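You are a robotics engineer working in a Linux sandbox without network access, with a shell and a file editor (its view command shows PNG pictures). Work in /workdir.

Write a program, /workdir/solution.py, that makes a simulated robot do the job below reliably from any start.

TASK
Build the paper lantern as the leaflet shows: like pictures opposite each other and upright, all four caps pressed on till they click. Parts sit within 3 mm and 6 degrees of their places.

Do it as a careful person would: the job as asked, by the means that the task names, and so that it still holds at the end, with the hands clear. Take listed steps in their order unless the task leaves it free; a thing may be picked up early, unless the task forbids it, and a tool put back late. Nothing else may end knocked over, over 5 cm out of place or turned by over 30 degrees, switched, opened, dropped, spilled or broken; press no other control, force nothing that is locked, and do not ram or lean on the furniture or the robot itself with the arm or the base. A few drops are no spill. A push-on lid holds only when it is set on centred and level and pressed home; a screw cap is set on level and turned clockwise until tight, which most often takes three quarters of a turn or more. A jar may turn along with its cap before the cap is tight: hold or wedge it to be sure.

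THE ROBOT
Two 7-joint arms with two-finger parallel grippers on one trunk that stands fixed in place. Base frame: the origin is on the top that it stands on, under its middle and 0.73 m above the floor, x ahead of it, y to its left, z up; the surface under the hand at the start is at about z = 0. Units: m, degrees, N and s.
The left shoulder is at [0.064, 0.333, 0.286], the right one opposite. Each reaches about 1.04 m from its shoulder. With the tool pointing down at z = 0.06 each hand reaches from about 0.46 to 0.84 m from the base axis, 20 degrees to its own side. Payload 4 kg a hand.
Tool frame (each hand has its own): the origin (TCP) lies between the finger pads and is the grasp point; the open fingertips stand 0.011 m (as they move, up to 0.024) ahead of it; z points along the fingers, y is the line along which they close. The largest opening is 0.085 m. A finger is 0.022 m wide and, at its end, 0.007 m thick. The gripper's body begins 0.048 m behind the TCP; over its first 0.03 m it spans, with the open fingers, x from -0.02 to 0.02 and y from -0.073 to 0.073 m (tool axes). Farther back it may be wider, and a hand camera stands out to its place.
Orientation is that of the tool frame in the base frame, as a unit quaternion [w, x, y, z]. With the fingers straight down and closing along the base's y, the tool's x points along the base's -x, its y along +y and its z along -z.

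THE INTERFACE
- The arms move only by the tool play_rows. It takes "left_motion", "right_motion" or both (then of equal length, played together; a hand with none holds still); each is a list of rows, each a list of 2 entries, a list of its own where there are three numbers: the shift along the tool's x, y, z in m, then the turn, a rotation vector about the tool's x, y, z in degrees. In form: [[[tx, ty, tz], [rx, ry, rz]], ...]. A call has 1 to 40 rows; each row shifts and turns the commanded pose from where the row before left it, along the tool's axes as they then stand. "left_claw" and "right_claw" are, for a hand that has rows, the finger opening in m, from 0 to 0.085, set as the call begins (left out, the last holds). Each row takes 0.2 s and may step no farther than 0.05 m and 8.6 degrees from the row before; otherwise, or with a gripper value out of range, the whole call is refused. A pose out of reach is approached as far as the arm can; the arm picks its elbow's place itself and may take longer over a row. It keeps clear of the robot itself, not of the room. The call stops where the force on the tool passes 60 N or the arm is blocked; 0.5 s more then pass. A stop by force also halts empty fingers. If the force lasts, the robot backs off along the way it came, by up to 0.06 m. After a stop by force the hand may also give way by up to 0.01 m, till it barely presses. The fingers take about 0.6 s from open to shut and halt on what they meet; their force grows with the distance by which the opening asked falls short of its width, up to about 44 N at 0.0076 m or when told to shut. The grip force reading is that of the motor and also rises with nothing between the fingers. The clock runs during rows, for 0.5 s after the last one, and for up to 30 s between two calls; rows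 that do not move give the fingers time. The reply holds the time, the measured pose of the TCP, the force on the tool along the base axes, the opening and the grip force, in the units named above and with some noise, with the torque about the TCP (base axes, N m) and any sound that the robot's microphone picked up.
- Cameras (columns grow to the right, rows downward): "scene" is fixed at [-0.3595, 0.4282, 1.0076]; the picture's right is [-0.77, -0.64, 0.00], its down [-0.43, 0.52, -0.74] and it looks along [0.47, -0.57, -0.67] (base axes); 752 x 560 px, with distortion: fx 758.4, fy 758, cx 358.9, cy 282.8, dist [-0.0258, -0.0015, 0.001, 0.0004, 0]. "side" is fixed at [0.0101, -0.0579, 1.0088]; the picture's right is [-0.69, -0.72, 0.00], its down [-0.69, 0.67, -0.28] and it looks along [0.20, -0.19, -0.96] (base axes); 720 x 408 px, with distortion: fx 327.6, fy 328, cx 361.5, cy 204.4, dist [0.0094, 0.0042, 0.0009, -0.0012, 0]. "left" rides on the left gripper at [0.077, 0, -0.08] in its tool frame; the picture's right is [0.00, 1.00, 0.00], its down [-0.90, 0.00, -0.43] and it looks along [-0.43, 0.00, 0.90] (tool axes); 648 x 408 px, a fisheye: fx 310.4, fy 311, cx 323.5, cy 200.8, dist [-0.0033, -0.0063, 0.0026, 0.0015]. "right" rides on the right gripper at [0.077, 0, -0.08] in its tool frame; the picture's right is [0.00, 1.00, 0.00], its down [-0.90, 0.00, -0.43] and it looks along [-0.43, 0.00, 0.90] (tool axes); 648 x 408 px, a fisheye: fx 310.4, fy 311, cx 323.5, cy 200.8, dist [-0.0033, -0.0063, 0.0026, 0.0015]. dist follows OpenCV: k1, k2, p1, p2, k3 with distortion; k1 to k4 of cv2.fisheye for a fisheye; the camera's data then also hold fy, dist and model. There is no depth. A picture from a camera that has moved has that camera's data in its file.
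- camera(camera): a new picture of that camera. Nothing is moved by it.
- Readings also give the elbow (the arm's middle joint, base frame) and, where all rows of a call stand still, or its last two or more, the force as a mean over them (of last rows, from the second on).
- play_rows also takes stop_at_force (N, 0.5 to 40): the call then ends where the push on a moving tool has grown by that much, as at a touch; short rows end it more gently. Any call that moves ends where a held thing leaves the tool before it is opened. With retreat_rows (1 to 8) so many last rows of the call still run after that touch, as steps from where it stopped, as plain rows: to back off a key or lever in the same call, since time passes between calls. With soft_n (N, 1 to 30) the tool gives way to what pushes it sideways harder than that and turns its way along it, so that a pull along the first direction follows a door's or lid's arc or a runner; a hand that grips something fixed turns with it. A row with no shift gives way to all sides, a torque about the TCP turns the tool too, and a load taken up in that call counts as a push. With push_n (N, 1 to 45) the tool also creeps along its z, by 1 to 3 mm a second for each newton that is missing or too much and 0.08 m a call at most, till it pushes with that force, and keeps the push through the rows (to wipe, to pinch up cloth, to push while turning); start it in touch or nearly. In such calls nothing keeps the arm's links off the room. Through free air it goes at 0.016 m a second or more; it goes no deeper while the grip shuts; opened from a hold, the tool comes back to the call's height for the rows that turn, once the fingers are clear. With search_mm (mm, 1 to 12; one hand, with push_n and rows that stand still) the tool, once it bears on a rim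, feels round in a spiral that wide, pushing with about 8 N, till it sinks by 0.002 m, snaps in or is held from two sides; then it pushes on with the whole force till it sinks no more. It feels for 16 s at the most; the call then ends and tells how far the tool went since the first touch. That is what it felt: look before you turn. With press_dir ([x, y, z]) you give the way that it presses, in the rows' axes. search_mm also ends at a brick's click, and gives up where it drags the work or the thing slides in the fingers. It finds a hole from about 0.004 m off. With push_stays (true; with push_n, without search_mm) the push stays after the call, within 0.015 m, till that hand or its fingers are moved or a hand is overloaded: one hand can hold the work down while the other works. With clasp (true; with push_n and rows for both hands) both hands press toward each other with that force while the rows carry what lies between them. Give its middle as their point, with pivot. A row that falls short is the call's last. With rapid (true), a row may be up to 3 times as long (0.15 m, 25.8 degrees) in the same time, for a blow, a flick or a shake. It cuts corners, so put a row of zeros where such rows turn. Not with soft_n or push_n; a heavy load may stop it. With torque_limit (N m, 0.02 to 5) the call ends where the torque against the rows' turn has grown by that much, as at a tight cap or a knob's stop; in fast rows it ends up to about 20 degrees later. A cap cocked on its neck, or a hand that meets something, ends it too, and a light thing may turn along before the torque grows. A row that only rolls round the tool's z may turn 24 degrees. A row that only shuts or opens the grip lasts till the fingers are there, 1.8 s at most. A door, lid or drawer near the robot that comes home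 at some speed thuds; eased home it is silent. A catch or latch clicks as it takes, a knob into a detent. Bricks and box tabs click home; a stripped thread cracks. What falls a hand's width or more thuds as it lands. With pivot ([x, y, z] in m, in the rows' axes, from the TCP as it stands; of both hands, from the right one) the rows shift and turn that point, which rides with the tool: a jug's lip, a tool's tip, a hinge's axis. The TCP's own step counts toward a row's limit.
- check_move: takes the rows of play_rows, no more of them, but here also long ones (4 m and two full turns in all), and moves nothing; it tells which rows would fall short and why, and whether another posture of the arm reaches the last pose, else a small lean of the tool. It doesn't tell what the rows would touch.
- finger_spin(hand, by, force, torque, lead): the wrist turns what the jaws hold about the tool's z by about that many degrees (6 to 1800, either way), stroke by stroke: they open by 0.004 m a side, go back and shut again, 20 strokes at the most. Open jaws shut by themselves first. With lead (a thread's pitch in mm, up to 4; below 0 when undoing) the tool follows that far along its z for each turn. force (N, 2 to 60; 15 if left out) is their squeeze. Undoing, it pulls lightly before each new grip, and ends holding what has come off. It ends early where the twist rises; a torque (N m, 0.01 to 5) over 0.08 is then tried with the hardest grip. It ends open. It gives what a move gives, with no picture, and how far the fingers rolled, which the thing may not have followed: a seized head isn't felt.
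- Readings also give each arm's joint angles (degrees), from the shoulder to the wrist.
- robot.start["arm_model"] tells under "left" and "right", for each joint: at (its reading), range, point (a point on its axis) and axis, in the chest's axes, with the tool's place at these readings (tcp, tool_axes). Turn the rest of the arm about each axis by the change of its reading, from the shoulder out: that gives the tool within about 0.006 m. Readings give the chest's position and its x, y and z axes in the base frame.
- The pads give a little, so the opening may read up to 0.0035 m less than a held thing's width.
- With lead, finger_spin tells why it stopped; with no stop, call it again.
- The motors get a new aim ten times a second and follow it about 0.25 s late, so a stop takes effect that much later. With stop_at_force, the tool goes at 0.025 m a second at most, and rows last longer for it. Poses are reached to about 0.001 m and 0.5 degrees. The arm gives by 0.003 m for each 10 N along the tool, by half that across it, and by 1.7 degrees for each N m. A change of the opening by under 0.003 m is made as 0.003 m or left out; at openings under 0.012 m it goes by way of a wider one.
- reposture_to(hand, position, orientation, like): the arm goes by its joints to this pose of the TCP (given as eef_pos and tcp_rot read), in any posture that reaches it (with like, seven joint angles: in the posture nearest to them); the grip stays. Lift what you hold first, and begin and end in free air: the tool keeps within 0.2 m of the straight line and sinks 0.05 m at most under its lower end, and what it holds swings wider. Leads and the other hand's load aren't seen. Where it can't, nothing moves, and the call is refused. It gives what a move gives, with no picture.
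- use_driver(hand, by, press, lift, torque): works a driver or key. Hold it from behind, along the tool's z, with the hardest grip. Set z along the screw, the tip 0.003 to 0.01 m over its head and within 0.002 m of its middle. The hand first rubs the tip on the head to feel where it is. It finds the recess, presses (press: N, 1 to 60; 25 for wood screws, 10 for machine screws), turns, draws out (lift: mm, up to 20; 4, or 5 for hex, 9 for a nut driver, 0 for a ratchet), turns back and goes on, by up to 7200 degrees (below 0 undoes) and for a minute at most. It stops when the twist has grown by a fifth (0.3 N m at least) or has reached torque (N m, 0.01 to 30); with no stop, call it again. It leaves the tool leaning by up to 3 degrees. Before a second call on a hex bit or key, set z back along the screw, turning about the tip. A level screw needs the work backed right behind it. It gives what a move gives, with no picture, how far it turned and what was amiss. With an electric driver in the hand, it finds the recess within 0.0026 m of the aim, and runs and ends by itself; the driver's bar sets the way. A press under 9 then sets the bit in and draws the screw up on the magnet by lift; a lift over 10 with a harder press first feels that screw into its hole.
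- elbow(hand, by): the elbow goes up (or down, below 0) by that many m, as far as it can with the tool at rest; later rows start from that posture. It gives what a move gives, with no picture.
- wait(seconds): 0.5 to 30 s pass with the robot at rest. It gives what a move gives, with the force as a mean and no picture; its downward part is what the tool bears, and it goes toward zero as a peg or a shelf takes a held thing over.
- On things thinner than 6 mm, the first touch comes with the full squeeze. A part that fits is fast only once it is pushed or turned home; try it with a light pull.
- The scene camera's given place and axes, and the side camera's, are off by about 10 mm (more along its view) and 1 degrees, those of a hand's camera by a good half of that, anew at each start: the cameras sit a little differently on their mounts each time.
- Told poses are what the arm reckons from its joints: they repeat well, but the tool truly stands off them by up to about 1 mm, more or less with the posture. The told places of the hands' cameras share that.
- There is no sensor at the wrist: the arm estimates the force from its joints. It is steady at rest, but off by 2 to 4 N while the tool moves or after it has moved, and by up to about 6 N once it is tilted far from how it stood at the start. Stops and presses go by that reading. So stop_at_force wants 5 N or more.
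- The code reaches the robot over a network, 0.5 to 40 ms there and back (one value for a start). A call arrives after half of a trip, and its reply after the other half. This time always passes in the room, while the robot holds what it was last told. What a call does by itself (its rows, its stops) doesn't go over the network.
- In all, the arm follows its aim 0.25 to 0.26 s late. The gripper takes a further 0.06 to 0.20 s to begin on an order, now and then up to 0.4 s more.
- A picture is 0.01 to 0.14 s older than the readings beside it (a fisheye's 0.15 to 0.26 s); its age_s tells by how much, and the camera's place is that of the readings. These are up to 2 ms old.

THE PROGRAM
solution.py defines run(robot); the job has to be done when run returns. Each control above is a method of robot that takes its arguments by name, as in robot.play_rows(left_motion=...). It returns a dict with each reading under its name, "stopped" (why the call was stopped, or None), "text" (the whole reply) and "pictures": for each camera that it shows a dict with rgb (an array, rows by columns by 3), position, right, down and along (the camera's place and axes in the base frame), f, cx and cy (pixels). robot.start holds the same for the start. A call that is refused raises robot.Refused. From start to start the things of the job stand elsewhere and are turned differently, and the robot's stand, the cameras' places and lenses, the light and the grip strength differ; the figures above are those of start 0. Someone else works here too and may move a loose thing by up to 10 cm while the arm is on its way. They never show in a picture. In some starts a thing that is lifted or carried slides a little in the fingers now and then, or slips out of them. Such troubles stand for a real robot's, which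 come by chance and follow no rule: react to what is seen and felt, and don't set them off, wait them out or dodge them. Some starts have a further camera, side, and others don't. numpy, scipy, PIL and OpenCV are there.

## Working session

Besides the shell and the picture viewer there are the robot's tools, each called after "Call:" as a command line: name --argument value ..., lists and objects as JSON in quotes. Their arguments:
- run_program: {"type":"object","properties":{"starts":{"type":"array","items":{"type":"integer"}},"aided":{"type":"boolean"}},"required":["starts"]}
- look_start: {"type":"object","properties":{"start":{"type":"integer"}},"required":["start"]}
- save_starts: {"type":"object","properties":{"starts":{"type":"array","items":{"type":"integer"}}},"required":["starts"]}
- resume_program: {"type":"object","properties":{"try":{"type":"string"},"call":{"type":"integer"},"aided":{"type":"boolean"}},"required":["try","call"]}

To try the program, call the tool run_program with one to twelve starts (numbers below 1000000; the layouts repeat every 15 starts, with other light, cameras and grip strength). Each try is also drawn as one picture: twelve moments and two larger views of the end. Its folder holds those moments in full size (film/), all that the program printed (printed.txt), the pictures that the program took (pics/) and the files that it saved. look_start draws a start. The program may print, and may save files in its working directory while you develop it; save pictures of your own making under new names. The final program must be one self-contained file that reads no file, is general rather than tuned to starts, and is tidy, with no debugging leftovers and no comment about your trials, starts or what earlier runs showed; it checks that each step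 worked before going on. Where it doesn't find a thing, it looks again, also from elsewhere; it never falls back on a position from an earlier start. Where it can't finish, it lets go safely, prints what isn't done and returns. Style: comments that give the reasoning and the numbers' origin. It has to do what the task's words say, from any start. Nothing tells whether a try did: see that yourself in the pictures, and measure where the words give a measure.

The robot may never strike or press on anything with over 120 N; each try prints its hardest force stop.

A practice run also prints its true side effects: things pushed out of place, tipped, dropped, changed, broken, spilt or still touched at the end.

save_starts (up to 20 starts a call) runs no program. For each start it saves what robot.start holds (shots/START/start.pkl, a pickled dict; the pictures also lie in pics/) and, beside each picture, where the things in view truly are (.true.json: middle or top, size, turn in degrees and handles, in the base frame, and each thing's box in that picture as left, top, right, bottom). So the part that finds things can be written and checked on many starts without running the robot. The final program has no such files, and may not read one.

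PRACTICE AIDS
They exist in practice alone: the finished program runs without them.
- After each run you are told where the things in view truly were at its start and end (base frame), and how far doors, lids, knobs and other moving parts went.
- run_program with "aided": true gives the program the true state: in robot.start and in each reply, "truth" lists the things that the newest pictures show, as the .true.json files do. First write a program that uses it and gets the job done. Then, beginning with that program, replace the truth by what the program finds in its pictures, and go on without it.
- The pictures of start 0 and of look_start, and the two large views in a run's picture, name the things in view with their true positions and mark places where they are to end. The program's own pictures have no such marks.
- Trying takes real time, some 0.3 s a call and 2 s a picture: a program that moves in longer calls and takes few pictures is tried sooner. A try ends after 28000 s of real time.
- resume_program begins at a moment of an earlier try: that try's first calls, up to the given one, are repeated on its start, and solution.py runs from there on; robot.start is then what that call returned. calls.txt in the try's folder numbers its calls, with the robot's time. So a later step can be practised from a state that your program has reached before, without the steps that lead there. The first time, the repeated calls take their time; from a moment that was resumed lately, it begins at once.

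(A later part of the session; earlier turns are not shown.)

```bash
cd /workdir && cat src/10_things.py src/20_arms.py
```

```text
"""Builds the paper lantern: candle, four posts, toadstool panels, fir panels, crown, four caps.

The program keeps a model of the table: every thing is a few convex solids with a colour and a
pose. The hand cameras fill that model in, and correct it just before each grip and each fit.
Grips and paths are chosen by trying candidates against the model, every fit is made with a
guarded move, and every part is looked at again before the next one is fetched.

Units are m, degrees and N. A pose is a 4 x 4 matrix in the robot's base frame.
"""
import heapq
import itertools

import cv2
import numpy as np
from scipy.optimize import linear_sum_assignment
from scipy.spatial import ConvexHull
from scipy.spatial.transform import Rotation


class Trouble(Exception):
    """A step did not work; the text says what was seen or felt."""


class OutOfReach(Trouble):
    """A move was not begun, as no path was found or the arm could not follow it."""


class Stuck(Exception):
    """The job cannot be finished; the text says why."""


# ------------------------------------------------------------------------------------------ poses

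def shift(x=0.0, y=0.0, z=0.0):
    pose = np.eye(4)
    pose[:3, 3] = x, y, z
    return pose


def turn(axis, degrees):
    """Rotation about 'x', 'y' or 'z'; an array of angles gives a stack of poses."""
    angle = np.radians(degrees)
    pose = np.tile(np.eye(4), np.shape(angle) + (1, 1))
    i, j = {'x': (1, 2), 'y': (2, 0), 'z': (0, 1)}[axis]
    pose[..., i, i] = pose[..., j, j] = np.cos(angle)
    pose[..., j, i] = np.sin(angle)
    pose[..., i, j] = -np.sin(angle)
    return pose


def nudge(step):
    """Pose from a shift and a rotation vector in radians."""
    pose = shift(*step[:3])
    pose[:3, :3] = Rotation.from_rotvec(step[3:6]).as_matrix()
    return pose


def step_between(start, end):
    """Shift and rotation vector (radians), in the axes of start, that lead to end."""
    pose = inverse(start) @ end
    return np.r_[pose[:3, 3], Rotation.from_matrix(pose[:3, :3]).as_rotvec()]


def on_table(x, y, yaw=0.0, z=0.0):
    return shift(x, y, z) @ turn('z', yaw)


def inverse(pose):
    return np.linalg.inv(pose)


def carry(pose, points):
    """Points of a frame, expressed in that frame's parent."""
    return np.asarray(points) @ np.swapaxes(pose[..., :3, :3], -1, -2) + pose[..., None, :3, 3]


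def place_of(pose):
    return pose[..., :3, 3]


def yaw_of(pose):
    return np.degrees(np.arctan2(pose[..., 1, 0], pose[..., 0, 0]))


def lean_of(tool):
    """Degrees between the fingers and straight down."""
    return np.degrees(np.arccos(np.clip(-tool[..., 2, 2], -1, 1)))


def apart(first, second):
    """Distance and angle between two poses."""
    step = step_between(first, second)
    return length(step[:3]), np.degrees(length(step[3:]))


def near(first, second, distance, angle):
    return np.less(apart(first, second), (distance, angle)).all()


def wrap(degrees, period=360.0):
    return (degrees + period / 2) % period - period / 2


def length(vectors):
    return np.linalg.norm(vectors, axis=-1)


def unit(vectors):
    return vectors / (length(vectors)[..., None] + 1e-12)


def flattened(turned):
    """A rotation matrix, turned the least so that one of its axes stands upright."""
    axis = turned[:, np.abs(turned[2]).argmax()]
    axis = axis * np.sign(axis[2])
    return Rotation.from_rotvec(unit(np.cross(axis, (0, 0, 1))) * np.arccos(min(1, axis[2]))).as_matrix() @ turned


DOWN = np.diag([-1.0, 1.0, -1.0, 1.0])      # fingers down, closing along y
QUARTERS = (0, 90, 180, 270)


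# ----------------------------------------------------------------------------------------- things

class Solid:
    """A convex piece of a thing: corners and faces for the cameras, a bounding box for paths."""

    def __init__(self, points, colour, frame=np.eye(4), round_=False, mark=False):
        low, high = points.min(0), points.max(0)
        self.frame, self.half = frame @ shift(*(low + high) / 2), (high - low) / 2
        self.points = carry(frame, points)
        self.faces = np.unique(ConvexHull(self.points).equations.round(7), axis=0)
        self.colour, self.round = colour, round_
        self.mark = mark        # a mark is the mouth of a hole: seen, but in nobody's way

    def holds(self, points):
        return (points @ self.faces[:, :3].T + self.faces[:, 3] < 0).all(-1)


def block(size, at, colour, frame=np.eye(4), mark=False):
    """A box that stands on the point at."""
    corners = np.array(list(itertools.product((-0.5, 0.5), (-0.5, 0.5), (0, 1)))) * size
    return Solid(corners, colour, frame @ shift(*at), mark=mark)


def lathe(profile, at, colour, mark=False):
    """A round solid from (radius, height) pairs."""
    angles = np.radians(np.arange(0, 360, 15))
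    rings = [np.c_[r * np.cos(angles), r * np.sin(angles), np.full(len(angles), z)] for r, z in profile]
    return Solid(np.vstack(rings), colour, shift(*at), round_=True, mark=mark)


# The kit's sizes were measured in close pictures and by touch. A thing's origin is the middle of
# its foot, z is up as it stands in the lantern.
CORNER = 0.058          # sockets, posts, panels and crown holes lie this far from the middle
BASE_TOP = 0.026
TENON = 0.014           # a post's square foot, which sinks into the socket
SHOULDER = 0.145        # of a post, over its foot; the pin stands on it
PIN = 0.024
PANEL_HEIGHT = 0.130
CROWN_THICK = 0.012
CAP_HEIGHT = 0.022
RECESS = 0.010          # the candle sinks this far into the base
CROWN_SEAT = BASE_TOP - TENON + SHOULDER
CORNERS = [(x * CORNER, y * CORNER) for x, y in ((-1, -1), (1, -1), (1, 1), (-1, 1))]
FILM = 0.0002           # thickness given to a mark

SHAPES = {
    'base': [block((0.156, 0.156, BASE_TOP), (0, 0, 0), 'brown')]
    + [block((0.0124, 0.0124, FILM), (x, y, BASE_TOP), 'hole', mark=True) for x, y in CORNERS],
    'candle': [lathe([(0.020, 0), (0.020, 0.050)], (0, 0, 0), 'white'),
               lathe([(0.003, 0), (0.005, 0.008), (0.001, 0.022)], (0, 0, 0.050), 'flame')],
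    'post': [block((0.020, 0.020, SHOULDER - TENON), (0, 0, TENON), 'wood'),
             block((0.012, 0.012, TENON), (0, 0, 0), 'wood'),
             lathe([(0.004, 0), (0.004, 0.019), (0.002, PIN)], (0, 0, SHOULDER), 'wood')],
    'panel': [block((0.104, 0.0054, PANEL_HEIGHT), (0, 0, 0), 'wood')],
    'crown': [block((0.152, 0.030, CROWN_THICK), (0, 0.061, 0), 'brown', turn('z', a)) for a in QUARTERS]
    + [lathe([(0.00475, 0), (0.00475, FILM)], (x, y, CROWN_THICK), 'hole', mark=True) for x, y in CORNERS],
    'cap': [lathe([(0.011, 0), (0.011, 0.013), (0.0095, 0.0175), (0.006, 0.0207), (0.001, CAP_HEIGHT)],
                  (0, 0, 0), 'brown'),
            lathe([(0.004, 0), (0.004, FILM)], (0, 0, -FILM / 4), 'hole', mark=True)],
    'post rack': [block((0.200, 0.052, 0.024), (0, 0, 0), 'orange')],
    'panel rack': [block((0.132, 0.180, 0.028), (0, 0, 0), 'orange')],
    'paper box': [block((0.215, 0.155, 0.025), (0, 0, 0), 'white')],
    'leaflet': [block((0.420, 0.004, 0.300), (0, 0, 0), 'white', shift(0, -0.0945, 0.004) @ turn('x', -30)),
                block((0.420, 0.193, 0.004), (0, 0, 0), 'white')]
    + [block((0.004, 0.100, 0.170), (x, 0.040, 0), 'white') for x in (-0.13, 0.13)],
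}

# For each host and kind of part: where the parts stand in it, and how far they slide down into it.
# A post's grooves face its own +x and +y, and so its two neighbours in the lantern.
SEATS = {
    'post rack': {'post': ([shift(x, 0, 0.010) for x in (-0.075, -0.025, 0.025, 0.075)], TENON)},
    'panel rack': {'panel': ([shift(0, y, 0.006) for y in (-0.0675, -0.0225, 0.0225, 0.0675)], 0.022)},
    'base': {
        'candle': ([shift(z=BASE_TOP - RECESS)], RECESS),
        'post': ([turn('z', a) @ shift(-CORNER, -CORNER, BASE_TOP - TENON) for a in QUARTERS], TENON),
        'panel': ([turn('z', a) @ shift(0, -CORNER, BASE_TOP) for a in QUARTERS], CROWN_SEAT - BASE_TOP),
        'crown': ([shift(z=CROWN_SEAT)], PIN),
        'cap': ([shift(x, y, CROWN_SEAT + CROWN_THICK) for x, y in CORNERS], PIN - CROWN_THICK),
    },
}
PERIODS = {'leaflet': 360, 'panel rack': 180, 'post rack': 180, 'base': 90, 'crown': 90, 'paper box': 180}


class Seat:
    """A place for a part: in the lantern, in a rack or, with no host, on the table."""

    def __init__(self, host, local, entry):
        self.host, self.local = host, local
        self.entry = entry      # how far the part slides down into it

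    @property
    def pose(self):
        return self.local if self.host is None else self.host.pose @ self.local


class Thing:
    def __init__(self, kind, pose, seat=None, solids=None):
        self.kind, self.pose, self.seat, self.solids = kind, pose, seat, solids or SHAPES[kind]
        self.radius = max(length(solid.points).max() for solid in self.solids)
        self.picture = None     # of a panel: 'toadstool' or 'fir'
        self.built_in = False   # seen to sit right in the lantern
        self.strayed = False    # has fallen or been moved, and may lie anyhow
        self.seats = {part: [Seat(self, place, entry) for place in places]
                      for part, (places, entry) in SEATS.get(kind, {}).items()}

    @property
    def host(self):
        return self.seat and self.seat.host

    @property
    def place(self):
        return place_of(self.pose)

    @property
    def middle(self):
        points = carry(self.pose, np.vstack([solid.points for solid in self.solids]))
        return (points.min(0) + points.max(0)) / 2

    @property
    def lowest(self):
        return min(carry(self.pose, solid.points)[:, 2].min() for solid in self.solids)

    def laid_flat(self, pose):
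        """The pose nearest to this one in which it rests on the table."""
        corners = np.vstack([solid.points for solid in self.solids])
        middle, flat = (corners.min(0) + corners.max(0)) / 2, np.eye(4)
        flat[:3, :3] = flattened(pose[:3, :3])
        flat = shift(*carry(pose, [middle])[0]) @ flat @ shift(*-middle)
        return shift(z=-carry(flat, corners)[:, 2].min()) @ flat

    @property
    def tone(self):
        """Things of one tone cannot be told from each other by colour."""
        return 'pale' if self.solids[0].colour in ('wood', 'white') else self.solids[0].colour

    @property
    def shades(self):
        """The colours that its pixels may have."""
        own = {solid.colour for solid in self.solids} | {'hole'}
        return tuple(sorted(own | {'white', 'toadstool', 'fir'} if self.kind == 'panel' else own))

    def core(self, count=80):
        """Points spread through its body, in its own frame."""
        corners = np.vstack([solid.points for solid in self.solids])
        points = np.random.default_rng(0).uniform(corners.min(0), corners.max(0), (4 * count, 3))
        return points[np.any([solid.holds(points) for solid in self.solids], 0)][:count]

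    def skin(self, spacing=0.016):
        """Points on the edges of its solids' boxes, in its own frame, to test a path with."""
        points = []
        for solid in self.solids:
            if not solid.mark:
                axes = [np.linspace(-h, h, int(np.ceil(2 * h / spacing)) + 1) for h in solid.half]
                grid = np.array(list(itertools.product(*axes)))
                points.append(carry(solid.frame, grid[np.isclose(np.abs(grid), solid.half).sum(1) >= 2]))
        return np.vstack(points)


def move_group(group, pose):
    """Moves things together, so that the first comes to a pose."""
    move = pose @ inverse(group[0].pose)
    for thing in group:
        thing.pose = move @ thing.pose


# ------------------------------------------------------------------------------ arms and free room

def fingertips(opening):
    """How far the fingertips stand ahead of the TCP: they swing on links 57 mm long."""
    return np.sqrt(0.05715 ** 2 - (opening / 2 - 0.0049) ** 2) - 0.032


def hand_balls(opening):
    """The hand and wrist as balls (x, y, z, radius) in the tool frame, drawn round their outline."""
    tip, gap, balls = fingertips(opening), opening / 2, []
    for side in (-1, 1):
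        balls += [(x, side * (gap + 0.004), tip - 0.004, 0.004) for x in (-0.008, 0, 0.008)]
        balls += [(x, side * (gap + 0.007), tip - back, 0.007)
                  for x in (-0.005, 0.005) for back in (0.013, 0.024, 0.035)]
        balls += [(x, side * (gap + out), tip - 0.05, 0.011) for x in (-0.007, 0.007) for out in (0.009, 0.022)]
        balls += [(0, side * (0.039 + 0.55 * gap), tip - 0.072, 0.016),
                  (0, side * (0.052 + 0.2 * gap), -0.075, 0.016)]
    balls += [(0, y, z, 0.021) for y in (-0.022, 0, 0.022) for z in (-0.069, -0.092)]       # palm
    balls += [(0, 0, z, 0.043) for z in (-0.128, -0.165, -0.2, -0.24, -0.28)]               # body and wrist
    balls += [(0.083, 0, -0.1, 0.022), (0.055, 0, -0.118, 0.012)]                           # camera
    balls += [(-0.043, 0, -0.104, 0.025)]                                                   # box opposite
    balls += [(0.058, y, -0.157, 0.022) for y in (-0.03, 0, 0.03)]                          # wrist module
    return np.array(balls)


def gap_to_rod(points, start, end, radius):
    """Distance of points (..., n, 3) from a rod with round ends (..., 3)."""
    start, along = start[..., None, :], (end - start)[..., None, :]
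    share = np.clip(((points - start) * along).sum(-1) / (along ** 2).sum(-1), 0, 1)
    return length(points - start - share[..., None] * along) - radius


def gaps_to(things, points, radii, far=0.04, table=True):
    """Distance of balls from the things and the table; exact up to far."""
    flat, radii = points.reshape(-1, 3), np.broadcast_to(radii, points.shape[:-1]).ravel()
    low = np.flatnonzero(flat[:, 2] - radii < 0.3 + far)
    gaps = flat[:, 2] - radii if table else np.full(len(flat), far)
    for thing in things:
        near = low[length(flat[low] - thing.place) < thing.radius + radii[low] + far]
        for solid in thing.solids if len(near) else ():
            if not solid.mark:
                local = np.abs(carry(inverse(thing.pose @ solid.frame), flat[near]))
                if solid.round:
                    local[:, 0], local[:, 1] = np.hypot(local[:, 0], local[:, 1]), -1
                out = local - solid.half
                gap = length(np.maximum(out, 0)) + np.minimum(out.max(1), 0) - radii[near]
                gaps[near] = np.minimum(gaps[near], gap)
    return gaps.reshape(points.shape[:-1])


class Arm:
    """Shoulder, elbow and wrist of one arm. Angles count about +z and +y of the upright arm."""

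    THICK = 0.055       # radius that takes in the links and their joint housings

    def __init__(self, model, chest):
        points, axes = np.array(model['point']) + chest, np.array(model['axis'])
        self.shoulder = np.array([points[0, 0], points[0, 1], points[1, 2]])
        self.foot = self.shoulder * (1, 1, 0)
        links = np.diff([self.foot, points[1], points[3], points[5], np.array(model['tcp']) + chest], axis=0)
        self.upper, self.fore, self.hand = length(links[1:])
        self.signs = np.ones(7)
        self.signs[::2] = np.sign((axes[::2] * links).sum(1))
        self.low, self.high = np.array(model['range']).T

    def chain(self, q):
        """Elbow, wrist and tool pose for rows of joint angles."""
        q = np.asarray(q, float).T
        elbow = shift(*self.shoulder) @ turn('z', q[0]) @ turn('y', q[1]) @ turn('z', q[2]) @ shift(z=self.upper)
        wrist = elbow @ turn('y', q[3]) @ turn('z', q[4]) @ shift(z=self.fore)
        tool = wrist @ turn('y', q[5]) @ turn('z', q[6] + 180) @ shift(z=self.hand)
        return place_of(elbow), place_of(wrist), tool

    def solve(self, tool):
        """Joint angles with the elbow straight up; out of reach, the elbow comes out stretched."""
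        x, y, z = np.moveaxis(place_of(tool) - self.hand * tool[..., :3, 2] - self.shoulder, -1, 0)
        span = x * x + y * y + z * z - self.upper ** 2 - self.fore ** 2
        bend = np.arccos(np.clip(span / (2 * self.upper * self.fore), -1, 1))
        lean = (np.arctan2(np.hypot(x, y), z)
                - np.arctan2(self.fore * np.sin(bend), self.upper + self.fore * np.cos(bend)))
        swing = np.arctan2(y, x)
        m = turn('y', -np.degrees(lean + bend)) @ turn('z', -np.degrees(swing)) @ tool @ turn('z', 180)
        return np.degrees(np.stack([swing, lean, 0 * lean, bend, np.arctan2(m[..., 1, 2], m[..., 0, 2]),
                                    np.arccos(np.clip(m[..., 2, 2], -1, 1)),
                                    np.arctan2(m[..., 2, 1], -m[..., 2, 0])], -1))

    def slack(self, q):
        """Degrees left to the nearest limit, after a reserve for the arm's own choice of elbow.

        A stretched elbow or wrist counts as a limit too: rows do not get through there.
        """
        low = np.maximum(self.low + (10, 5, 0, 0, 0, 0, 12), (-180, -180, -180, 15, -100, 15, -180))
        high = np.minimum(self.high - (10, 5, 0, 3, 0, 3, 12), (180, 180, 180, 180, 100, 180, 180))
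        return np.minimum(q - low, high - q).min(-1)

    def balls(self, q, tool_balls):
        """Centres (..., n, 3) and radii of hand, wrist, forearm and upper arm, in that order."""
        elbow, wrist, tool = self.chain(q)
        links = [wrist + (elbow - wrist) * t for t in np.linspace(0, 1, 6)]
        links += [elbow + (self.shoulder - elbow) * t for t in np.linspace(0, 1, 9)[1:-1]]
        return (np.concatenate([carry(tool, tool_balls[:, :3]), np.stack(links, -2)], -2),
                np.r_[tool_balls[:, 3], np.full(len(links), self.THICK)])


class Room:
    """What one arm has to keep clear of: the table, the things on it, the mast and both arms."""

    MAST = [(np.array([0, 0, 0.0]), np.array([0, 0, 0.05]), 0.055),           # clamp between the arms
            (np.array([0, 0, 0.08]), np.array([-0.22, 0, 1.0]), 0.03)]        # the mast leans back
    ROBOT_GAP = 0.01        # the arm's own guard wants more room than its outline takes

    def __init__(self, arm, things, other_arm, other_q):
        self.arm, self.things = arm, things
        elbow, wrist, tool = other_arm.chain(other_q)
        self.rods = self.MAST + [(other_arm.foot, other_arm.shoulder, Arm.THICK),
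                                 (other_arm.shoulder, elbow, Arm.THICK), (elbow, wrist, Arm.THICK),
                                 (wrist, place_of(tool) - 0.05 * tool[:3, 2], 0.09)]

    def clearance(self, q, tool_balls):
        """Least distance of the arm from anything, for rows of joint angles.

        Parts far from the fingertips are known less well, so they are taken up to 8 mm larger.
        """
        arm, n = self.arm, len(tool_balls)
        points, radii = arm.balls(q.reshape(-1, 7), tool_balls)
        radii = radii + np.clip(0.25 * (radii - 0.008), 0, 0.008)
        gap = gaps_to(self.things, points, radii).min(-1)
        for start, end, radius in self.rods:
            gap = np.minimum(gap, (gap_to_rod(points, start, end, radius + self.ROBOT_GAP) - radii).min(-1))
        own = gap_to_rod(points[:, :n], arm.foot, arm.shoulder, 0.048)
        own = np.minimum(own, gap_to_rod(points[:, :n], arm.shoulder, points[:, n + 5], Arm.THICK))
        return np.minimum(gap, (own - radii[:n]).min(-1)).reshape(q.shape[:-1])

    def allows(self, poses, tool_balls, margin):
        """For a stack of tool poses: whether each is within reach and clear by margin."""
        q = self.arm.solve(poses)
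        good = self.arm.slack(q) > 0
        if good.any():
            good[good] = self.clearance(q[good], tool_balls) > margin
        return good

    def route(self, start, end, tool_balls, load, margin=0.015):
        """A free path between two sets of joint angles, as legs of tool poses, or None.

        Legs are straight in joint space, which keeps them within the limits and bends them round
        the arm's own foot. Where an end lies closer to something than margin, the margin grows
        from there along the way.
        """
        arm, ends = self.arm, np.array([start, end])
        at_ends = np.minimum(self.clearance(ends, tool_balls), margin) - 0.001
        end_places = place_of(arm.chain(ends)[2])

        def free(q):
            away = length(place_of(arm.chain(q)[2])[:, None] - end_places) + 0.002 * np.abs(q[:, 6:] - ends[:, 6])
            return self.clearance(q, tool_balls) > np.minimum(margin, (at_ends + 0.15 * away).min(1))

        ways = itertools.chain(self.low_ways(start, end, tool_balls) if load else (),
                               self.detours(start, end), self.rambles(start, end, free))
        for stops in self.round_lantern(ways) if load and load.kind == 'cap' else ways:
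            legs = [self.leg(a, b) for a, b in zip(stops, stops[1:])]
            q = np.vstack(legs)
            if free(q[::4]).all() and free(q).all():
                return [arm.chain(leg)[2] for leg in legs]
        return None

    def moved(self, q, by):
        """The posture with the tool shifted."""
        via = self.arm.solve(shift(*by) @ self.arm.chain(q)[2])
        via[6] = q[6] + wrap(via[6] - q[6])
        return via

    def lifted(self, q, height, out=0):
        """The posture with the tool at another height, and farther from the shoulder by out."""
        place = place_of(self.arm.chain(q)[2])
        return self.moved(q, unit((place - self.arm.shoulder) * (1, 1, 0)) * out + (0, 0, height - place[2]))

    def low_ways(self, start, end, tool_balls):
        """A load that has to go up goes along first and rises last, so that it does not fall far if it falls."""
        low, high = self.arm.chain([start, end])[2][:, 2, 3]
        for share, lift in itertools.product((0.8, 0.65, 0.5, 0.35), (0.025, 0.05)) if high > low + 0.1 else ():
            vias = np.array([self.lifted(start + share * (end - start), height) for height in (low + lift, high)])
            if (self.arm.slack(vias) > 0).all() and self.clearance(vias.mean(0), tool_balls) > 0.03:
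                yield start, self.lifted(start, low + lift), *vias, end

    def round_lantern(self, ways):
        """A cap that fell into the lantern could not be got out, so a path over it is first tried bent round it."""
        middle = next(thing.place for thing in self.things if thing.kind == 'base')
        for stops in ways:
            for number in range(1, len(stops)):
                q = self.leg(stops[number - 1], stops[number])
                off = (place_of(self.arm.chain(q)[2]) - middle) * (1, 1, 0)
                q, off = q[length(off).argmin()], off[length(off).argmin()]
                for out in (0.09, -0.09) if length(off) < 0.055 else ():
                    via = self.moved(q, out * unit(off) - off + (0, 0, 0.02))
                    if self.arm.slack(via) > 0:
                        yield *stops[:number], via, *stops[number:]
            yield stops

    def detours(self, start, end):
        """Plain paths as lists of stops: straight first, then lifted and bent outward more and more."""
        arm = self.arm

        def lifted(q, height, out=0):
            return self.lifted(q, max(height, arm.chain(q)[2][2, 3]), out)

        yield start, end
        for height in np.arange(min(arm.chain(q)[2][2, 3] for q in (start, end)), 0.56, 0.035):
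            first, last = lifted(start, height), lifted(end, height)
            choices = [[first], [last], [first, last]]
            for out in (0, 0.08, -0.08, 0.16, -0.16):
                half = lifted((start + end) / 2, height, out)
                choices += [[half], [first, half, last]]
            yield from ([start, *vias, end] for vias in choices if all(arm.slack(via) > 0 for via in vias))

    def rambles(self, start, end, free):
        """A path for tight places: trees grow from both ends toward chance postures until they meet."""
        chance, weights = np.random.default_rng(0), np.array([1, 1, 0, 1, 0.5, 0.5, 0.2])
        trees = [[[start]], [[end]]]            # each branch lists its stops from the root on

        def grow(tree, aim):
            branch = min(tree, key=lambda stops: length((stops[-1] - aim) * weights))
            leg = self.leg(branch[-1], aim)
            reached = np.argmin(np.r_[free(leg[1:]), False])
            tree += [branch + [leg[n]] for n in {reached // 2, reached} if n]
            return branch + [leg[reached]], reached == len(leg) - 1

        for count in range(400):
            aim = start + (end - start) * chance.uniform() + chance.normal(0, 1, 7) * (20, 0, 0, 0, 10, 0, 25)
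            aim[1], aim[3] = chance.uniform(-25, 55), 144 - abs(chance.normal(0, 40))
            aim[5] = 180 - aim[1] - aim[3] + chance.normal(10, 25)      # fingers roughly down
            if self.arm.slack(aim) > 0:
                one = grow(trees[count % 2], aim)[0]
                other, met = grow(trees[1 - count % 2], one[-1])
                if met:
                    stops, short = (one + other[::-1] if count % 2 == 0 else other + one[::-1]), [0]
                    while short[-1] < len(stops) - 1:
                        short.append(next((n for n in range(len(stops) - 1, short[-1], -1)
                                           if free(self.leg(stops[short[-1]], stops[n])).all()), short[-1] + 1))
                    yield [stops[n] for n in short]

    def leg(self, start, end):
        """Joint angles from start to end, about 15 mm or 5 degrees of the tool apart."""
        tool = self.arm.chain(np.linspace(start, end, 5))[2]
        count = max(length(np.diff(place_of(tool), axis=0)).sum() / 0.015, np.abs(end - start).max() / 5)
        return np.linspace(start, end, int(count) + 2)
```

```bash
cd /workdir && cat src/30_vision.py
```

```text
# ----------------------------------------------------------------------------------------- seeing

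# Every picture sets its own exposure and white balance, so colours are taken relative to the blue
# table in the same picture, as logarithms: lightness, warmth (red over blue) and greenness.
# Each range is (starts, full, full, ends) and was read off pictures under many lights.
ANY = (-99, -98, 98, 99)
COLOURS = {
    'table': ((-1.6, -1.2, 0.3, 0.5), (-0.45, -0.3, 0.18, 0.32), (-0.12, -0.07, 0.07, 0.12)),
    'brown': ((-99, -98, -0.45, -0.25), (0.3, 0.48, 0.92, 1.06), (-0.25, -0.18, 0.0, 0.04)),
    'hole': ((-99, -98, -1.35, -1.0), ANY, ANY),
    'orange': ((-1.8, -1.4, 0.05, 0.25), (0.88, 1.04, 1.6, 1.9), (-0.16, -0.1, 0.03, 0.08)),
    'wood': ((-1.2, -0.7, 98, 99), (0.3, 0.45, 1.1, 1.3), (-0.045, -0.01, 0.16, 0.22)),
    'white': ((-0.35, 0.05, 98, 99), (0.18, 0.3, 0.62, 0.74), (-0.12, -0.07, 0.08, 0.13)),
    'toadstool': ((-2.5, -2.0, 0.1, 0.4), (0.9, 1.15, 98, 99), (-99, -98, -0.25, -0.13)),
    'flame': ((-1.5, -1.0, 98, 99), (0.7, 1.0, 98, 99), ANY),
    'fir': ((-2.8, -2.3, -0.1, 0.2), (-0.4, -0.2, 0.7, 0.9), (0.12, 0.22, 98, 99)),
}
SHADING = (0.03, 0.08)      # change of brightness from pixel to pixel that is above the grain, and that is an edge
COARSE = 4          # masks are worked out on every fourth pixel


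def sample(image, pixels):
    """Values of an image at fractional pixels (rows, columns, 2). Masks are kept in bytes and read 0 to 1."""
    values = cv2.remap(image, pixels.astype(np.float32), None, cv2.INTER_LINEAR, borderMode=cv2.BORDER_CONSTANT)
    return values / np.float32(255) if image.dtype == np.uint8 else values


class View:
    """One picture of a hand's fisheye camera.

    told is where the arm reckons the camera to be; the hand's mount error comes on top of that.
    robot_balls are the parts of the robot that may stand in the picture.
    """

    def __init__(self, picture, hand, robot_balls):
        self.hand, self.robot_balls, self.rgb = hand, robot_balls, picture['rgb']
        self.told = shift(*picture['position'])
        self.told[:3, :3] = Rotation.from_matrix(
            np.array([picture['right'], picture['down'], picture['along']]).T).as_matrix()
        self.focus = np.array([picture['f'], picture['fy']])
        self.centre = np.array([picture['cx'], picture['cy']])
        self.bend = np.r_[np.array(picture['dist'])[::-1], 1]
        rows, columns = self.rgb.shape[:2]
        self.grid = np.stack(np.meshgrid(np.arange(0, columns, COARSE), np.arange(0, rows, COARSE)), -1) + 1.5
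        self.grid_local = np.float32(self.rays(self.grid).reshape(-1, 3) @ self.pose[:3, :3])
        self.clear = self.not_robot()
        smooth = cv2.GaussianBlur(self.rgb.astype(np.float32), (0, 0), 0.7) + 4      # 4 tames the grain in the dark
        blue = np.where(self.clear > 127, smooth[..., 2] - smooth[..., 0], 0)
        table = blue > max(0.6 * np.percentile(blue, 98), 6)
        self.useful = table.mean() > 0.015
        self.image = smooth / (np.median(smooth[table], 0) if self.useful else np.float32((110, 136, 154)))
        self.masks = {}

    @property
    def pose(self):
        return self.told @ self.hand.mount

    @property
    def eye(self):
        return place_of(self.pose)

    def pixels(self, points):
        local = (points - self.eye) @ self.pose[:3, :3]
        side = np.hypot(local[..., 0], local[..., 1]) + 1e-12
        angle = np.minimum(np.arctan2(side, local[..., 2]), 1.5)
        return local[..., :2] * (angle * np.polyval(self.bend, angle ** 2) / side)[..., None] * self.focus + self.centre

    def rays(self, pixels):
        flat = (pixels - self.centre) / self.focus
        angle = bent = length(flat)
        for _ in range(4):
            angle = bent / np.polyval(self.bend, angle ** 2)
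        local = np.concatenate([unit(flat) * np.sin(angle)[..., None], np.cos(angle)[..., None]], -1)
        return local @ self.pose[:3, :3].T

    @property
    def grid_rays(self):
        return self.grid_local @ np.float32(self.pose[:3, :3].T)

    def enlarge(self, coarse):
        mask = cv2.resize(np.uint8(coarse.reshape(self.grid.shape[:2]) * 255), None, fx=COARSE, fy=COARSE)
        return mask[:len(self.rgb), :self.rgb.shape[1]]

    def not_robot(self):
        """Mask of where the picture shows the room: not the robot, and not the black rim round the lens."""
        toward = self.robot_balls[:, :3] - self.eye
        reach = (toward ** 2).sum(1) - (self.robot_balls[:, 3] + self.hand.doubt) ** 2
        hidden = (self.grid_rays @ np.float32(toward[reach > 0]).T > np.sqrt(reach[reach > 0])).any(-1)
        return self.enlarge(~hidden & (length(self.grid - self.centre).ravel() < 0.97 * self.centre[0]))

    def colour(self, name):
        """Mask of the pixels that have a colour, or one of a tuple of colours."""
        if isinstance(name, tuple) and name not in self.masks:
            self.masks[name] = np.max([self.colour(one) for one in name], 0)
        if name not in self.masks:
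            red, green, blue = np.moveaxis(np.log(self.image), -1, 0)
            features = (red + green + blue) / 3, red - blue, green - (red + blue) / 2
            mask = np.prod([np.interp(f, span, (0, 1, 1, 0)) for f, span in zip(features, COLOURS[name])], 0)
            if name == 'brown':         # its shaded sides are too dark to show much hue
                mask = np.maximum(mask, np.interp(features[0], (-1.6, -1.2), (1, 0))
                                  * np.interp(features[1], (0.2, 0.35), (0, 1)))
            self.masks[name] = np.uint8(mask * 255)
        return self.masks[name]

    def unexplained(self, things, table=None):
        """Mask of where the picture shows neither the robot nor one of these things, nor what is off the table."""
        shown = cast(self.eye, self.grid_rays, things)[1] < 0
        if table is not None:
            shown &= cast(self.eye, self.grid_rays, [table])[1] >= 0
        return np.minimum(self.clear, cv2.erode(self.enlarge(shown), np.ones((5, 5))))

    def sees(self, points, things):
        """Whether points on the surface of these things are in sight."""
        toward = points - self.eye
        free = cast(self.eye, unit(toward), things)[0] > length(toward) - 0.002
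        return free & (sample(self.clear, self.pixels(points)[None])[0] > 0.9)


def pieces_of(things):
    return [(thing, solid) for thing in things for solid in thing.solids]


def cast(eye, rays, things):
    """For each ray: how far off the first solid is, and its number in pieces_of (-1 for none)."""
    depth, first = np.full(len(rays), np.inf), np.full(len(rays), -1)
    for number, (thing, solid) in enumerate(pieces_of(things)):
        toward = place_of(thing.pose @ solid.frame) - eye
        reach = toward @ toward - solid.half @ solid.half
        near = np.flatnonzero(rays @ toward > (np.sqrt(reach) if reach > 0 else -np.inf))
        if len(near):
            normals = solid.faces[:, :3] @ thing.pose[:3, :3].T
            outside = normals @ (eye - thing.place) + solid.faces[:, 3]
            closing = rays[near] @ normals.T
            crossing = -outside / np.where(closing == 0, 1e-12, closing)
            enters = np.where(closing < 0, crossing, -np.inf).max(1)
            leaves = np.where(closing >= 0, crossing, np.inf).min(1)
            hit = (0 < enters) & (enters < np.minimum(leaves, depth[near]))
            depth[near[hit]], first[near[hit]] = enters[hit], number
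    return depth, first


def outline(view, group, things, spacing=3.0):
    """Points on the outlines of a group of things where the picture should change colour.

    Gives the points, the outward normals in the picture and the colours within and without. A cap that
    has strayed may lie on the crown or the base, from which only its shading sets it off.
    """
    pieces, eye = pieces_of(things), view.eye
    points, normals, numbers = [], [], []
    for number, (thing, solid) in enumerate(pieces):
        if thing not in group or solid.colour == 'flame':
            continue
        corners = carry(thing.pose, solid.points)
        ahead = unit(unit(corners - eye).mean(0))
        depth = (corners - eye) @ ahead
        if depth.min() < 0.005:
            continue
        across = unit(np.cross(ahead, view.pose[:3, 0]))
        flat = (corners - eye) @ np.array([np.cross(across, ahead), across]).T / depth[:, None]
        ring = corners[ConvexHull(flat, qhull_options='QJ').vertices]
        sides = np.roll(ring, -1, 0) - ring
        marks = np.r_[0, np.cumsum(length(view.pixels(ring + sides) - view.pixels(ring)) + 1e-9)]
        at = np.interp(np.arange(spacing / 2, marks[-1], spacing), marks, np.arange(len(marks)))
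        side = at.astype(int)
        along = ring[side] + sides[side] * (at - side)[:, None]
        tangent = unit(view.pixels(along + 1e-4 * unit(sides[side])) - view.pixels(along))
        points.append(along)
        normals.append(np.c_[tangent[:, 1], -tangent[:, 0]])
        numbers.append(np.full(len(along), number))
    if not points:
        return np.zeros((0, 3)), np.zeros((0, 2)), np.zeros((2, 0), str)
    points, normals, numbers = np.vstack(points), np.vstack(normals), np.concatenate(numbers)
    probes = view.pixels(points) + normals * np.array([-0.7, 1.0, 3.0])[:, None, None]
    depth, first = (a.reshape(3, -1) for a in cast(eye, view.rays(probes).reshape(-1, 3), things))
    colours = np.array([solid.colour for _, solid in pieces] + ['table'])
    distance = length(points - eye)
    shown = (first[0] == numbers) & (depth[1:] > distance - 0.004).all(0) & (sample(view.clear, probes) > 0.9).all(0)
    owners = np.array([thing for thing, _ in pieces] + [None])
    shaded = np.array([thing.kind == 'cap' and thing.strayed for thing, _ in pieces])[numbers]
    shown &= ((colours[first[1:]] != colours[numbers]) | shaded & (owners[first[1:]] != owners[numbers])).all(0)
    return points[shown], normals[shown], colours[np.array([numbers, first[2]])[:, shown]]


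def edges(view, points, normals, colours, reach):
    """Across each outline point: offsets in pixels, and how much each looks like the edge.

    An edge is a peak of the colour gradient at which the colour within gives way to the one without.
    """
    steps = np.arange(-reach - 3, reach + 3.1, 0.5)
    lines = view.pixels(points)[:, None] + steps[:, None] * normals[:, None]
    profile, (own, other) = sample(view.image, lines), np.zeros((2,) + lines.shape[:2])
    for masks, names in zip((own, other), colours):
        for name in np.unique(names):
            masks[names == name] = sample(view.colour(name), lines[names == name])
    slope = length(np.roll(profile, -1, 1) - np.roll(profile, 1, 1))
    before, after = np.roll(slope, 1, 1), np.roll(slope, -1, 1)
    peak = (slope > before) & (slope >= after)
    offsets = steps + 0.25 * (before - after) / np.where(peak, before + after - 2 * slope, -1)

    def within(mask):
        return np.maximum(np.roll(mask, 3, 1), np.roll(mask, 5, 1))

    change = within(own - other) - np.minimum(np.roll(own - other, -3, 1), np.roll(own - other, -5, 1))
    strength = np.clip(change, 0, 1) * (0.35 + 0.65 * within(own)) * slope / (slope + 0.05)
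    shading = np.interp(slope / (length(profile) + 0.1), SHADING, (0, 0.6)) * within(own)
    strength = peak * np.where(np.equal(*colours)[:, None], shading, strength)
    return offsets[:, 6:-6], (strength * (sample(view.clear, lines) > 0.9))[:, 6:-6]


def filling(views, group, things):
    """Of the pixels in which a group of things should show, the share that has their colours, and their number."""
    owners, right, total = np.array([thing for thing, _ in pieces_of(things)]), 0.0, 0.0
    for view in views:
        near = np.flatnonzero(cast(view.eye, view.grid_rays, group)[1] >= 0)
        shown = owners[cast(view.eye, view.grid_rays[near], things)[1]]
        for thing in set(group) & set(shown):
            pixels = view.grid.reshape(1, -1, 2)[:, near[shown == thing]]
            clear = sample(view.clear, pixels)
            right, total = right + (clear * sample(view.colour(thing.shades), pixels)).sum(), total + clear.sum()
    return right / max(total, 1), total * COARSE ** 2


def sensitivity(view, points, normals, frame):
    """Pixels that each point moves along its normal per shift and turn (radians) of a frame."""
    here = view.pixels(points)
    push = np.stack([((view.pixels(points + 1e-5 * axis) - here) * normals).sum(1) / 1e-5
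                     for axis in frame[:3, :3].T], 1)
    return np.c_[push, np.cross(carry(inverse(frame), points), push)]


# How far things may be off, along and about the axes of a frame.
FLAT = (0.01, 0.01, 0, 0, 0, 6)         # on the table
FREE = (0.01, 0.01, 0.01, 8, 8, 8)      # lying on other things
STEADY = (0.002, 0.002, 0, 0, 0, 1)     # on the table, and seen before
MOUNT = (0.006, 0.006, 0.01, 1, 1, 1)   # a hand's camera, by the robot's description
BLUR = 0.5      # pixels by which an edge may seem to lie too far out or in
WORTH = 0.3     # of one outline point, against an error of one pixel: neighbours share their errors
FEW = 6         # so many outline points tell as much as no evidence
SPECK = 400     # so few pixels of a thing tell nothing about it


class Guess:
    """Things that move together and may be off by spread; the frame's axes are the table's unless given.

    A fit leaves here how many points of their outline are in sight, and the share that met an edge.
    """

    def __init__(self, things, spread=FLAT, frame=None):
        self.things, self.spread = things, spread
        self.local = inverse(things[0].pose) @ (shift(*things[0].middle) if frame is None else frame)
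        self.points, self.share = 0, 0.0

    @property
    def frame(self):
        return self.things[0].pose @ self.local


def fit(views, guesses, things, reach=8, hands=()):
    """Moves the guessed things until their outlines lie on the edges in the pictures.

    Edges are sought within reach pixels. The mounts of the cameras of hands are fitted too, and so
    is the width that blur adds to each outline, which would else pass for nearness.
    Gives the first guess back.
    """
    spreads = np.array([guess.spread for guess in guesses] + [MOUNT] * len(hands), float)
    spreads = np.c_[spreads[:, :3], np.radians(spreads[:, 3:]), np.full(len(spreads), BLUR)]
    total = np.zeros(spreads.shape)
    for reach in (reach, max(3, reach // 2), 3):
        found = []
        for view, (number, guess) in itertools.product(views, enumerate(guesses)):
            points, normals, colours = outline(view, guess.things, things)
            if len(points):
                moves = np.zeros((len(points),) + spreads.shape)
                moves[:, number, :6], moves[:, number, 6] = sensitivity(view, points, normals, guess.frame), 1
                if view.hand in hands:
                    moves[:, len(guesses) + hands.index(view.hand), :6] = -sensitivity(view, points, normals, view.pose)
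                found.append(((moves * spreads).reshape(len(points), -1), *edges(view, points, normals, colours, reach),
                              np.full(len(points), number)))
        if not found:
            return guesses[0]
        moves, offsets, strength, numbers = (np.concatenate(column) for column in zip(*found))
        step, each = np.zeros(spreads.size), np.arange(len(moves))
        for width in np.repeat(np.geomspace(reach / 1.5, 0.7, 6), 2):
            weights = strength / (1 + ((offsets - (moves @ step)[:, None]) / width) ** 2) ** 2
            best = weights.argmax(1)
            weight = weights[each, best] * WORTH
            step = np.linalg.solve(moves.T @ (moves * weight[:, None]) + np.eye(len(step)),
                                   moves.T @ (weight * offsets[each, best]) - total.ravel())
        total[:, :6] += step.reshape(spreads.shape)[:, :6]
        changes = step.reshape(spreads.shape) * spreads
        for guess, change in zip(guesses, changes):
            move_group(guess.things, guess.frame @ nudge(change) @ inverse(guess.local))
        for hand, change in zip(hands, changes[len(guesses):]):
            hand.mount = hand.mount @ nudge(change)
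    met = ((strength > 0.2) & (np.abs(offsets - (moves @ step)[:, None]) < 1.3)).any(1)
    for number, guess in enumerate(guesses):
        guess.points = (numbers == number).sum()
        guess.share = met[numbers == number].sum() / max(1, guess.points)
    return guesses[0]


def agreement(views, guess, things):
    """How well a fitted guess agrees with the pictures, from 0 to 1.

    A thing in its true place reaches 0.55 or more. Where little of its outline stands out, its
    colour has to speak alone.
    """
    share = (guess.share * guess.points + 0.8 * FEW) / (guess.points + FEW)
    return share * filling(views, guess.things, things)[0]


def best_fit(views, group, things, ways, frame=None, bonus=0.1, enough=0.8):
    """Fits a group in several ways, keeps the best and gives its agreement.

    A way is a start pose for the group's first thing, a spread and a reach. The first way is the
    likeliest: it is kept if it agrees well enough, or unless another agrees better by bonus.
    """
    results = []
    for start, spread, reach in ways:
        move_group(group, start)
        guess = fit(views, [Guess(group, spread, frame)], things, reach)
        results.append((agreement(views, guess, things), group[0].pose))
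        if results[0][0] > enough:
            break
    score, pose = max(results, key=lambda result: result[0] + bonus * (result is results[0]))
    move_group(group, pose)
    return score


class Map:
    """Pictures laid onto level planes, to search for things whose place is not known."""

    def __init__(self, views, known, middle, radius, cell=0.004, table=None):
        self.views, self.cell, self.layers = [view for view in views if view.useful], cell, {}
        self.open = [view.unexplained(known, table) for view in self.views]
        steps = np.arange(-radius, radius + cell / 2, cell)
        self.places = np.stack(np.meshgrid(middle[0] + steps, middle[1] + steps), -1)

    def layer(self, colour, height):
        """Share of the views that show this colour at each cell; near views count more."""
        if (colour, height) not in self.layers:
            points = np.dstack([self.places, np.full(self.places.shape[:2], height)])
            seen, total = (0.02 if colour == 'table' else 0.0), 0.025        # hidden cells are most likely table
            for view, mask in zip(self.views, self.open):
                pixels = view.pixels(points)
                weight = sample(mask, pixels) * (0.4 / length(points - view.eye)) ** 3
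                seen, total = seen + weight * sample(view.colour(colour), pixels), total + weight
            self.layers[colour, height] = (np.zeros(points.shape[:2]) + seen / total).astype(np.float32)
        return self.layers[colour, height]

    def table(self):
        """The table as a thing: the smallest rectangle round the largest patch that was seen to have its colour."""
        _, patches, sizes, _ = cv2.connectedComponentsWithStats(np.uint8(self.layer(('table',), 0.0) > 0.7))
        patch = self.places[patches == 1 + sizes[1:, cv2.CC_STAT_AREA].argmax()]
        middle, size, yaw = cv2.minAreaRect(np.float32(patch))
        return Thing('table', on_table(*middle, yaw), solids=[block((*size, FILM), (0, 0, -FILM), 'table')])

    def bare_spots(self):
        """Places with only table within 0.07 m, those nearest to the middle of the map first."""
        size = 2 * round(0.07 / self.cell) + 1
        spots = self.places[cv2.blur(self.layer('table', 0.0), (size, size)) > 0.7]
        return spots[np.argsort(length(spots - self.places.mean((0, 1))))]

    def candidates(self, group, count):
        """Best poses for a group of things that is modelled at the origin, with their scores.

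        A cut through a solid has the solid's colour from every side, so cuts at a few heights
        make the pattern; a band of table round it tells a thing from a part of a larger one.
        """
        pieces = [(thing, solid) for thing, solid in pieces_of(group) if solid.colour != 'flame' and not solid.mark]
        corners = [carry(thing.pose, solid.points) for thing, solid in pieces]
        size = int(length(np.vstack(corners)[:, :2]).max() / self.cell) + 8
        fine = np.stack(np.meshgrid(*[(np.arange(-3 * size - 1, 3 * size + 2)) * self.cell / 3] * 2), -1)
        cuts = {}
        for colour in {solid.colour for _, solid in pieces}:
            heights = np.concatenate([c[:, 2] for c, (_, solid) in zip(corners, pieces) if solid.colour == colour])
            for share in (0.3, 0.8) if np.ptp(heights) > 0.04 else (0.7,):
                height = round(heights.min() + share * np.ptp(heights), 3)
                points = np.dstack([fine, np.full(fine.shape[:2], height)])
                cuts[colour, height] = np.any([solid.holds(carry(inverse(thing.pose), points))
                                               for thing, solid in pieces if solid.colour == colour], 0)
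        footprint = np.zeros(fine.shape[:2], np.uint8)
        for c in corners:
            if c[:, 2].min() < 0.005:
                cv2.fillConvexPoly(footprint, cv2.convexHull(np.int32(c[:, :2] * 3 / self.cell + 3 * size + 1.5)), 1)
        away = cv2.distanceTransform(1 - footprint, cv2.DIST_L2, 5) / 3
        cuts['table', 0.0] = (away > 1.5) & (away < 5)
        yaws = np.arange(0, PERIODS.get(group[0].kind, 1), np.degrees(1.5 / size))
        best, best_yaw = np.zeros(self.places.shape[:2]), np.zeros(self.places.shape[:2])
        for yaw in yaws:
            spin, score = cv2.getRotationMatrix2D((3 * size + 1,) * 2, -yaw, 1), 1
            for key, cut in cuts.items():
                pattern = cv2.resize(cv2.warpAffine(np.float32(cut), spin, cut.shape), (2 * size + 1,) * 2,
                                     interpolation=cv2.INTER_AREA)
                match = cv2.matchTemplate(np.pad(self.layer(*key), size), pattern / pattern.sum(), cv2.TM_CCORR)
                score = score * np.maximum(match, 0) ** (2 if key[0] == 'table' else 1)
            best_yaw[score > best] = yaw
            best = np.maximum(best, score)
        found = []
        for _ in range(count):
            at = np.unravel_index(best.argmax(), best.shape)
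            found.append((on_table(*self.places[at], best_yaw[at]), best[at] ** (1 / len(cuts))))
            best[length(self.places - self.places[at]) < max(0.018, 0.3 * size * self.cell)] = 0
        return found

    def landings(self, thing, things, top, count=3):
        """Likeliest poses of a thing that fell, on the table or on other things, below the height top.

        Chance poses are let down and scored by the colour that they take in, less that round them.
        Every other one passes through the model to the table, or it would hardly find a tight place.
        The best of each attitude are varied by less and less; colour alone can't tell which is right.
        """
        chance, core, cell = np.random.default_rng(0), thing.core(), self.cell
        hull = np.vstack([solid.points[::1 + 2 * solid.round] for solid in thing.solids] + [core])
        halo = core[chance.integers(len(core), size=800)] + 0.02 * unit(chance.normal(size=(800, 3)))
        halo = halo[gaps_to([Thing(thing.kind, np.eye(4))], halo, 0, table=False) > 0.008][:len(core)]
        shades = tuple(shade for shade in thing.shades if shade != 'hole')
        volume = np.dstack([self.layer(shades, height) for height in np.arange(cell / 2, top, cell)])
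        eye = np.r_[self.places.mean((0, 1)), 50.0]
        downward = unit(np.c_[self.places.reshape(-1, 2), np.zeros(volume[..., 0].size)] - eye)
        ground = np.maximum(0, eye[2] + cast(eye, downward, things)[0] * downward[:, 2]).reshape(volume.shape[:2])

        def cells(points):
            at = np.int32((points - np.r_[self.places[0, 0] - cell / 2, 0]) / cell)[..., (1, 0, 2)]
            return tuple(np.moveaxis(np.clip(at, 0, np.array(volume.shape) - 1), -1, 0))

        def rate(turns, places, borne):
            points = (np.vstack([hull, halo]) - core.mean(0)) @ np.swapaxes(turns.as_matrix(), 1, 2)
            points[..., :2] += places[:, None]
            heights = (borne[:, None] * ground[cells(points)[:2]] - points[..., 2])[:, :len(hull)].max(1)
            points[..., 2] += heights[:, None]
            shown = volume[cells(points[:, len(hull) - len(core):])]
            return heights, shown[:, :len(core)].mean(1) - 0.5 * shown[:, len(core):].mean(1)

        volume *= np.arange(cell / 2, top, cell) > ground[..., None]
        found = []
        for _ in range(count):
            weights = cv2.blur(volume.max(2), (3, 3)).clip(0).ravel().astype(float) ** 6 + 1e-12
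            seeds = self.places.reshape(-1, 2)[chance.choice(weights.size, 3000, p=weights / weights.sum())]
            turns = Rotation.from_quat(chance.normal(size=(len(seeds), 4)))
            turns = Rotation.from_matrix([flattened(m) if n % 3 else m for n, m in enumerate(turns.as_matrix())])
            places = seeds - turns.apply(core[chance.integers(len(core), size=len(seeds))] - core.mean(0))[:, :2]
            borne, best = np.arange(len(seeds)) % 2, None
            for spread in (0, *np.geomspace(1, 0.15, 6)):
                if spread:
                    parents = np.concatenate(best).repeat(30)
                    noise = chance.normal(size=(len(parents), 5)) * (0.008, 0.008, 0.1, 0.1, 0.2) * spread
                    noise[::30] = 0
                    turns = Rotation.from_rotvec(noise[:, 2:]) * turns[parents]
                    places, borne = places[parents] + noise[:, :2], borne[parents]
                heights, scores = rate(turns, places, borne)
                order = np.argsort(-scores)
                attitudes = (np.abs(turns.as_matrix()[:, 2]).argmax(1) + 3 * borne)[order]
                best = [order[attitudes == attitude][:15] for attitude in dict.fromkeys(attitudes)]
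            middles = []
            for n, *_ in best:
                middle = np.r_[places[n], heights[n]]
                if scores[n] >= 0.7 * scores.max() and all(length(middle - other) > 0.015 for other in middles):
                    middles.append(middle)
                    found.append(nudge(np.r_[middle, turns[n].as_rotvec()]) @ shift(*-core.mean(0)))
            volume[length(self.places - places[order[0]]) < 0.6 * np.ptp(core, axis=0).max() + 0.01] = 0
        return found
```

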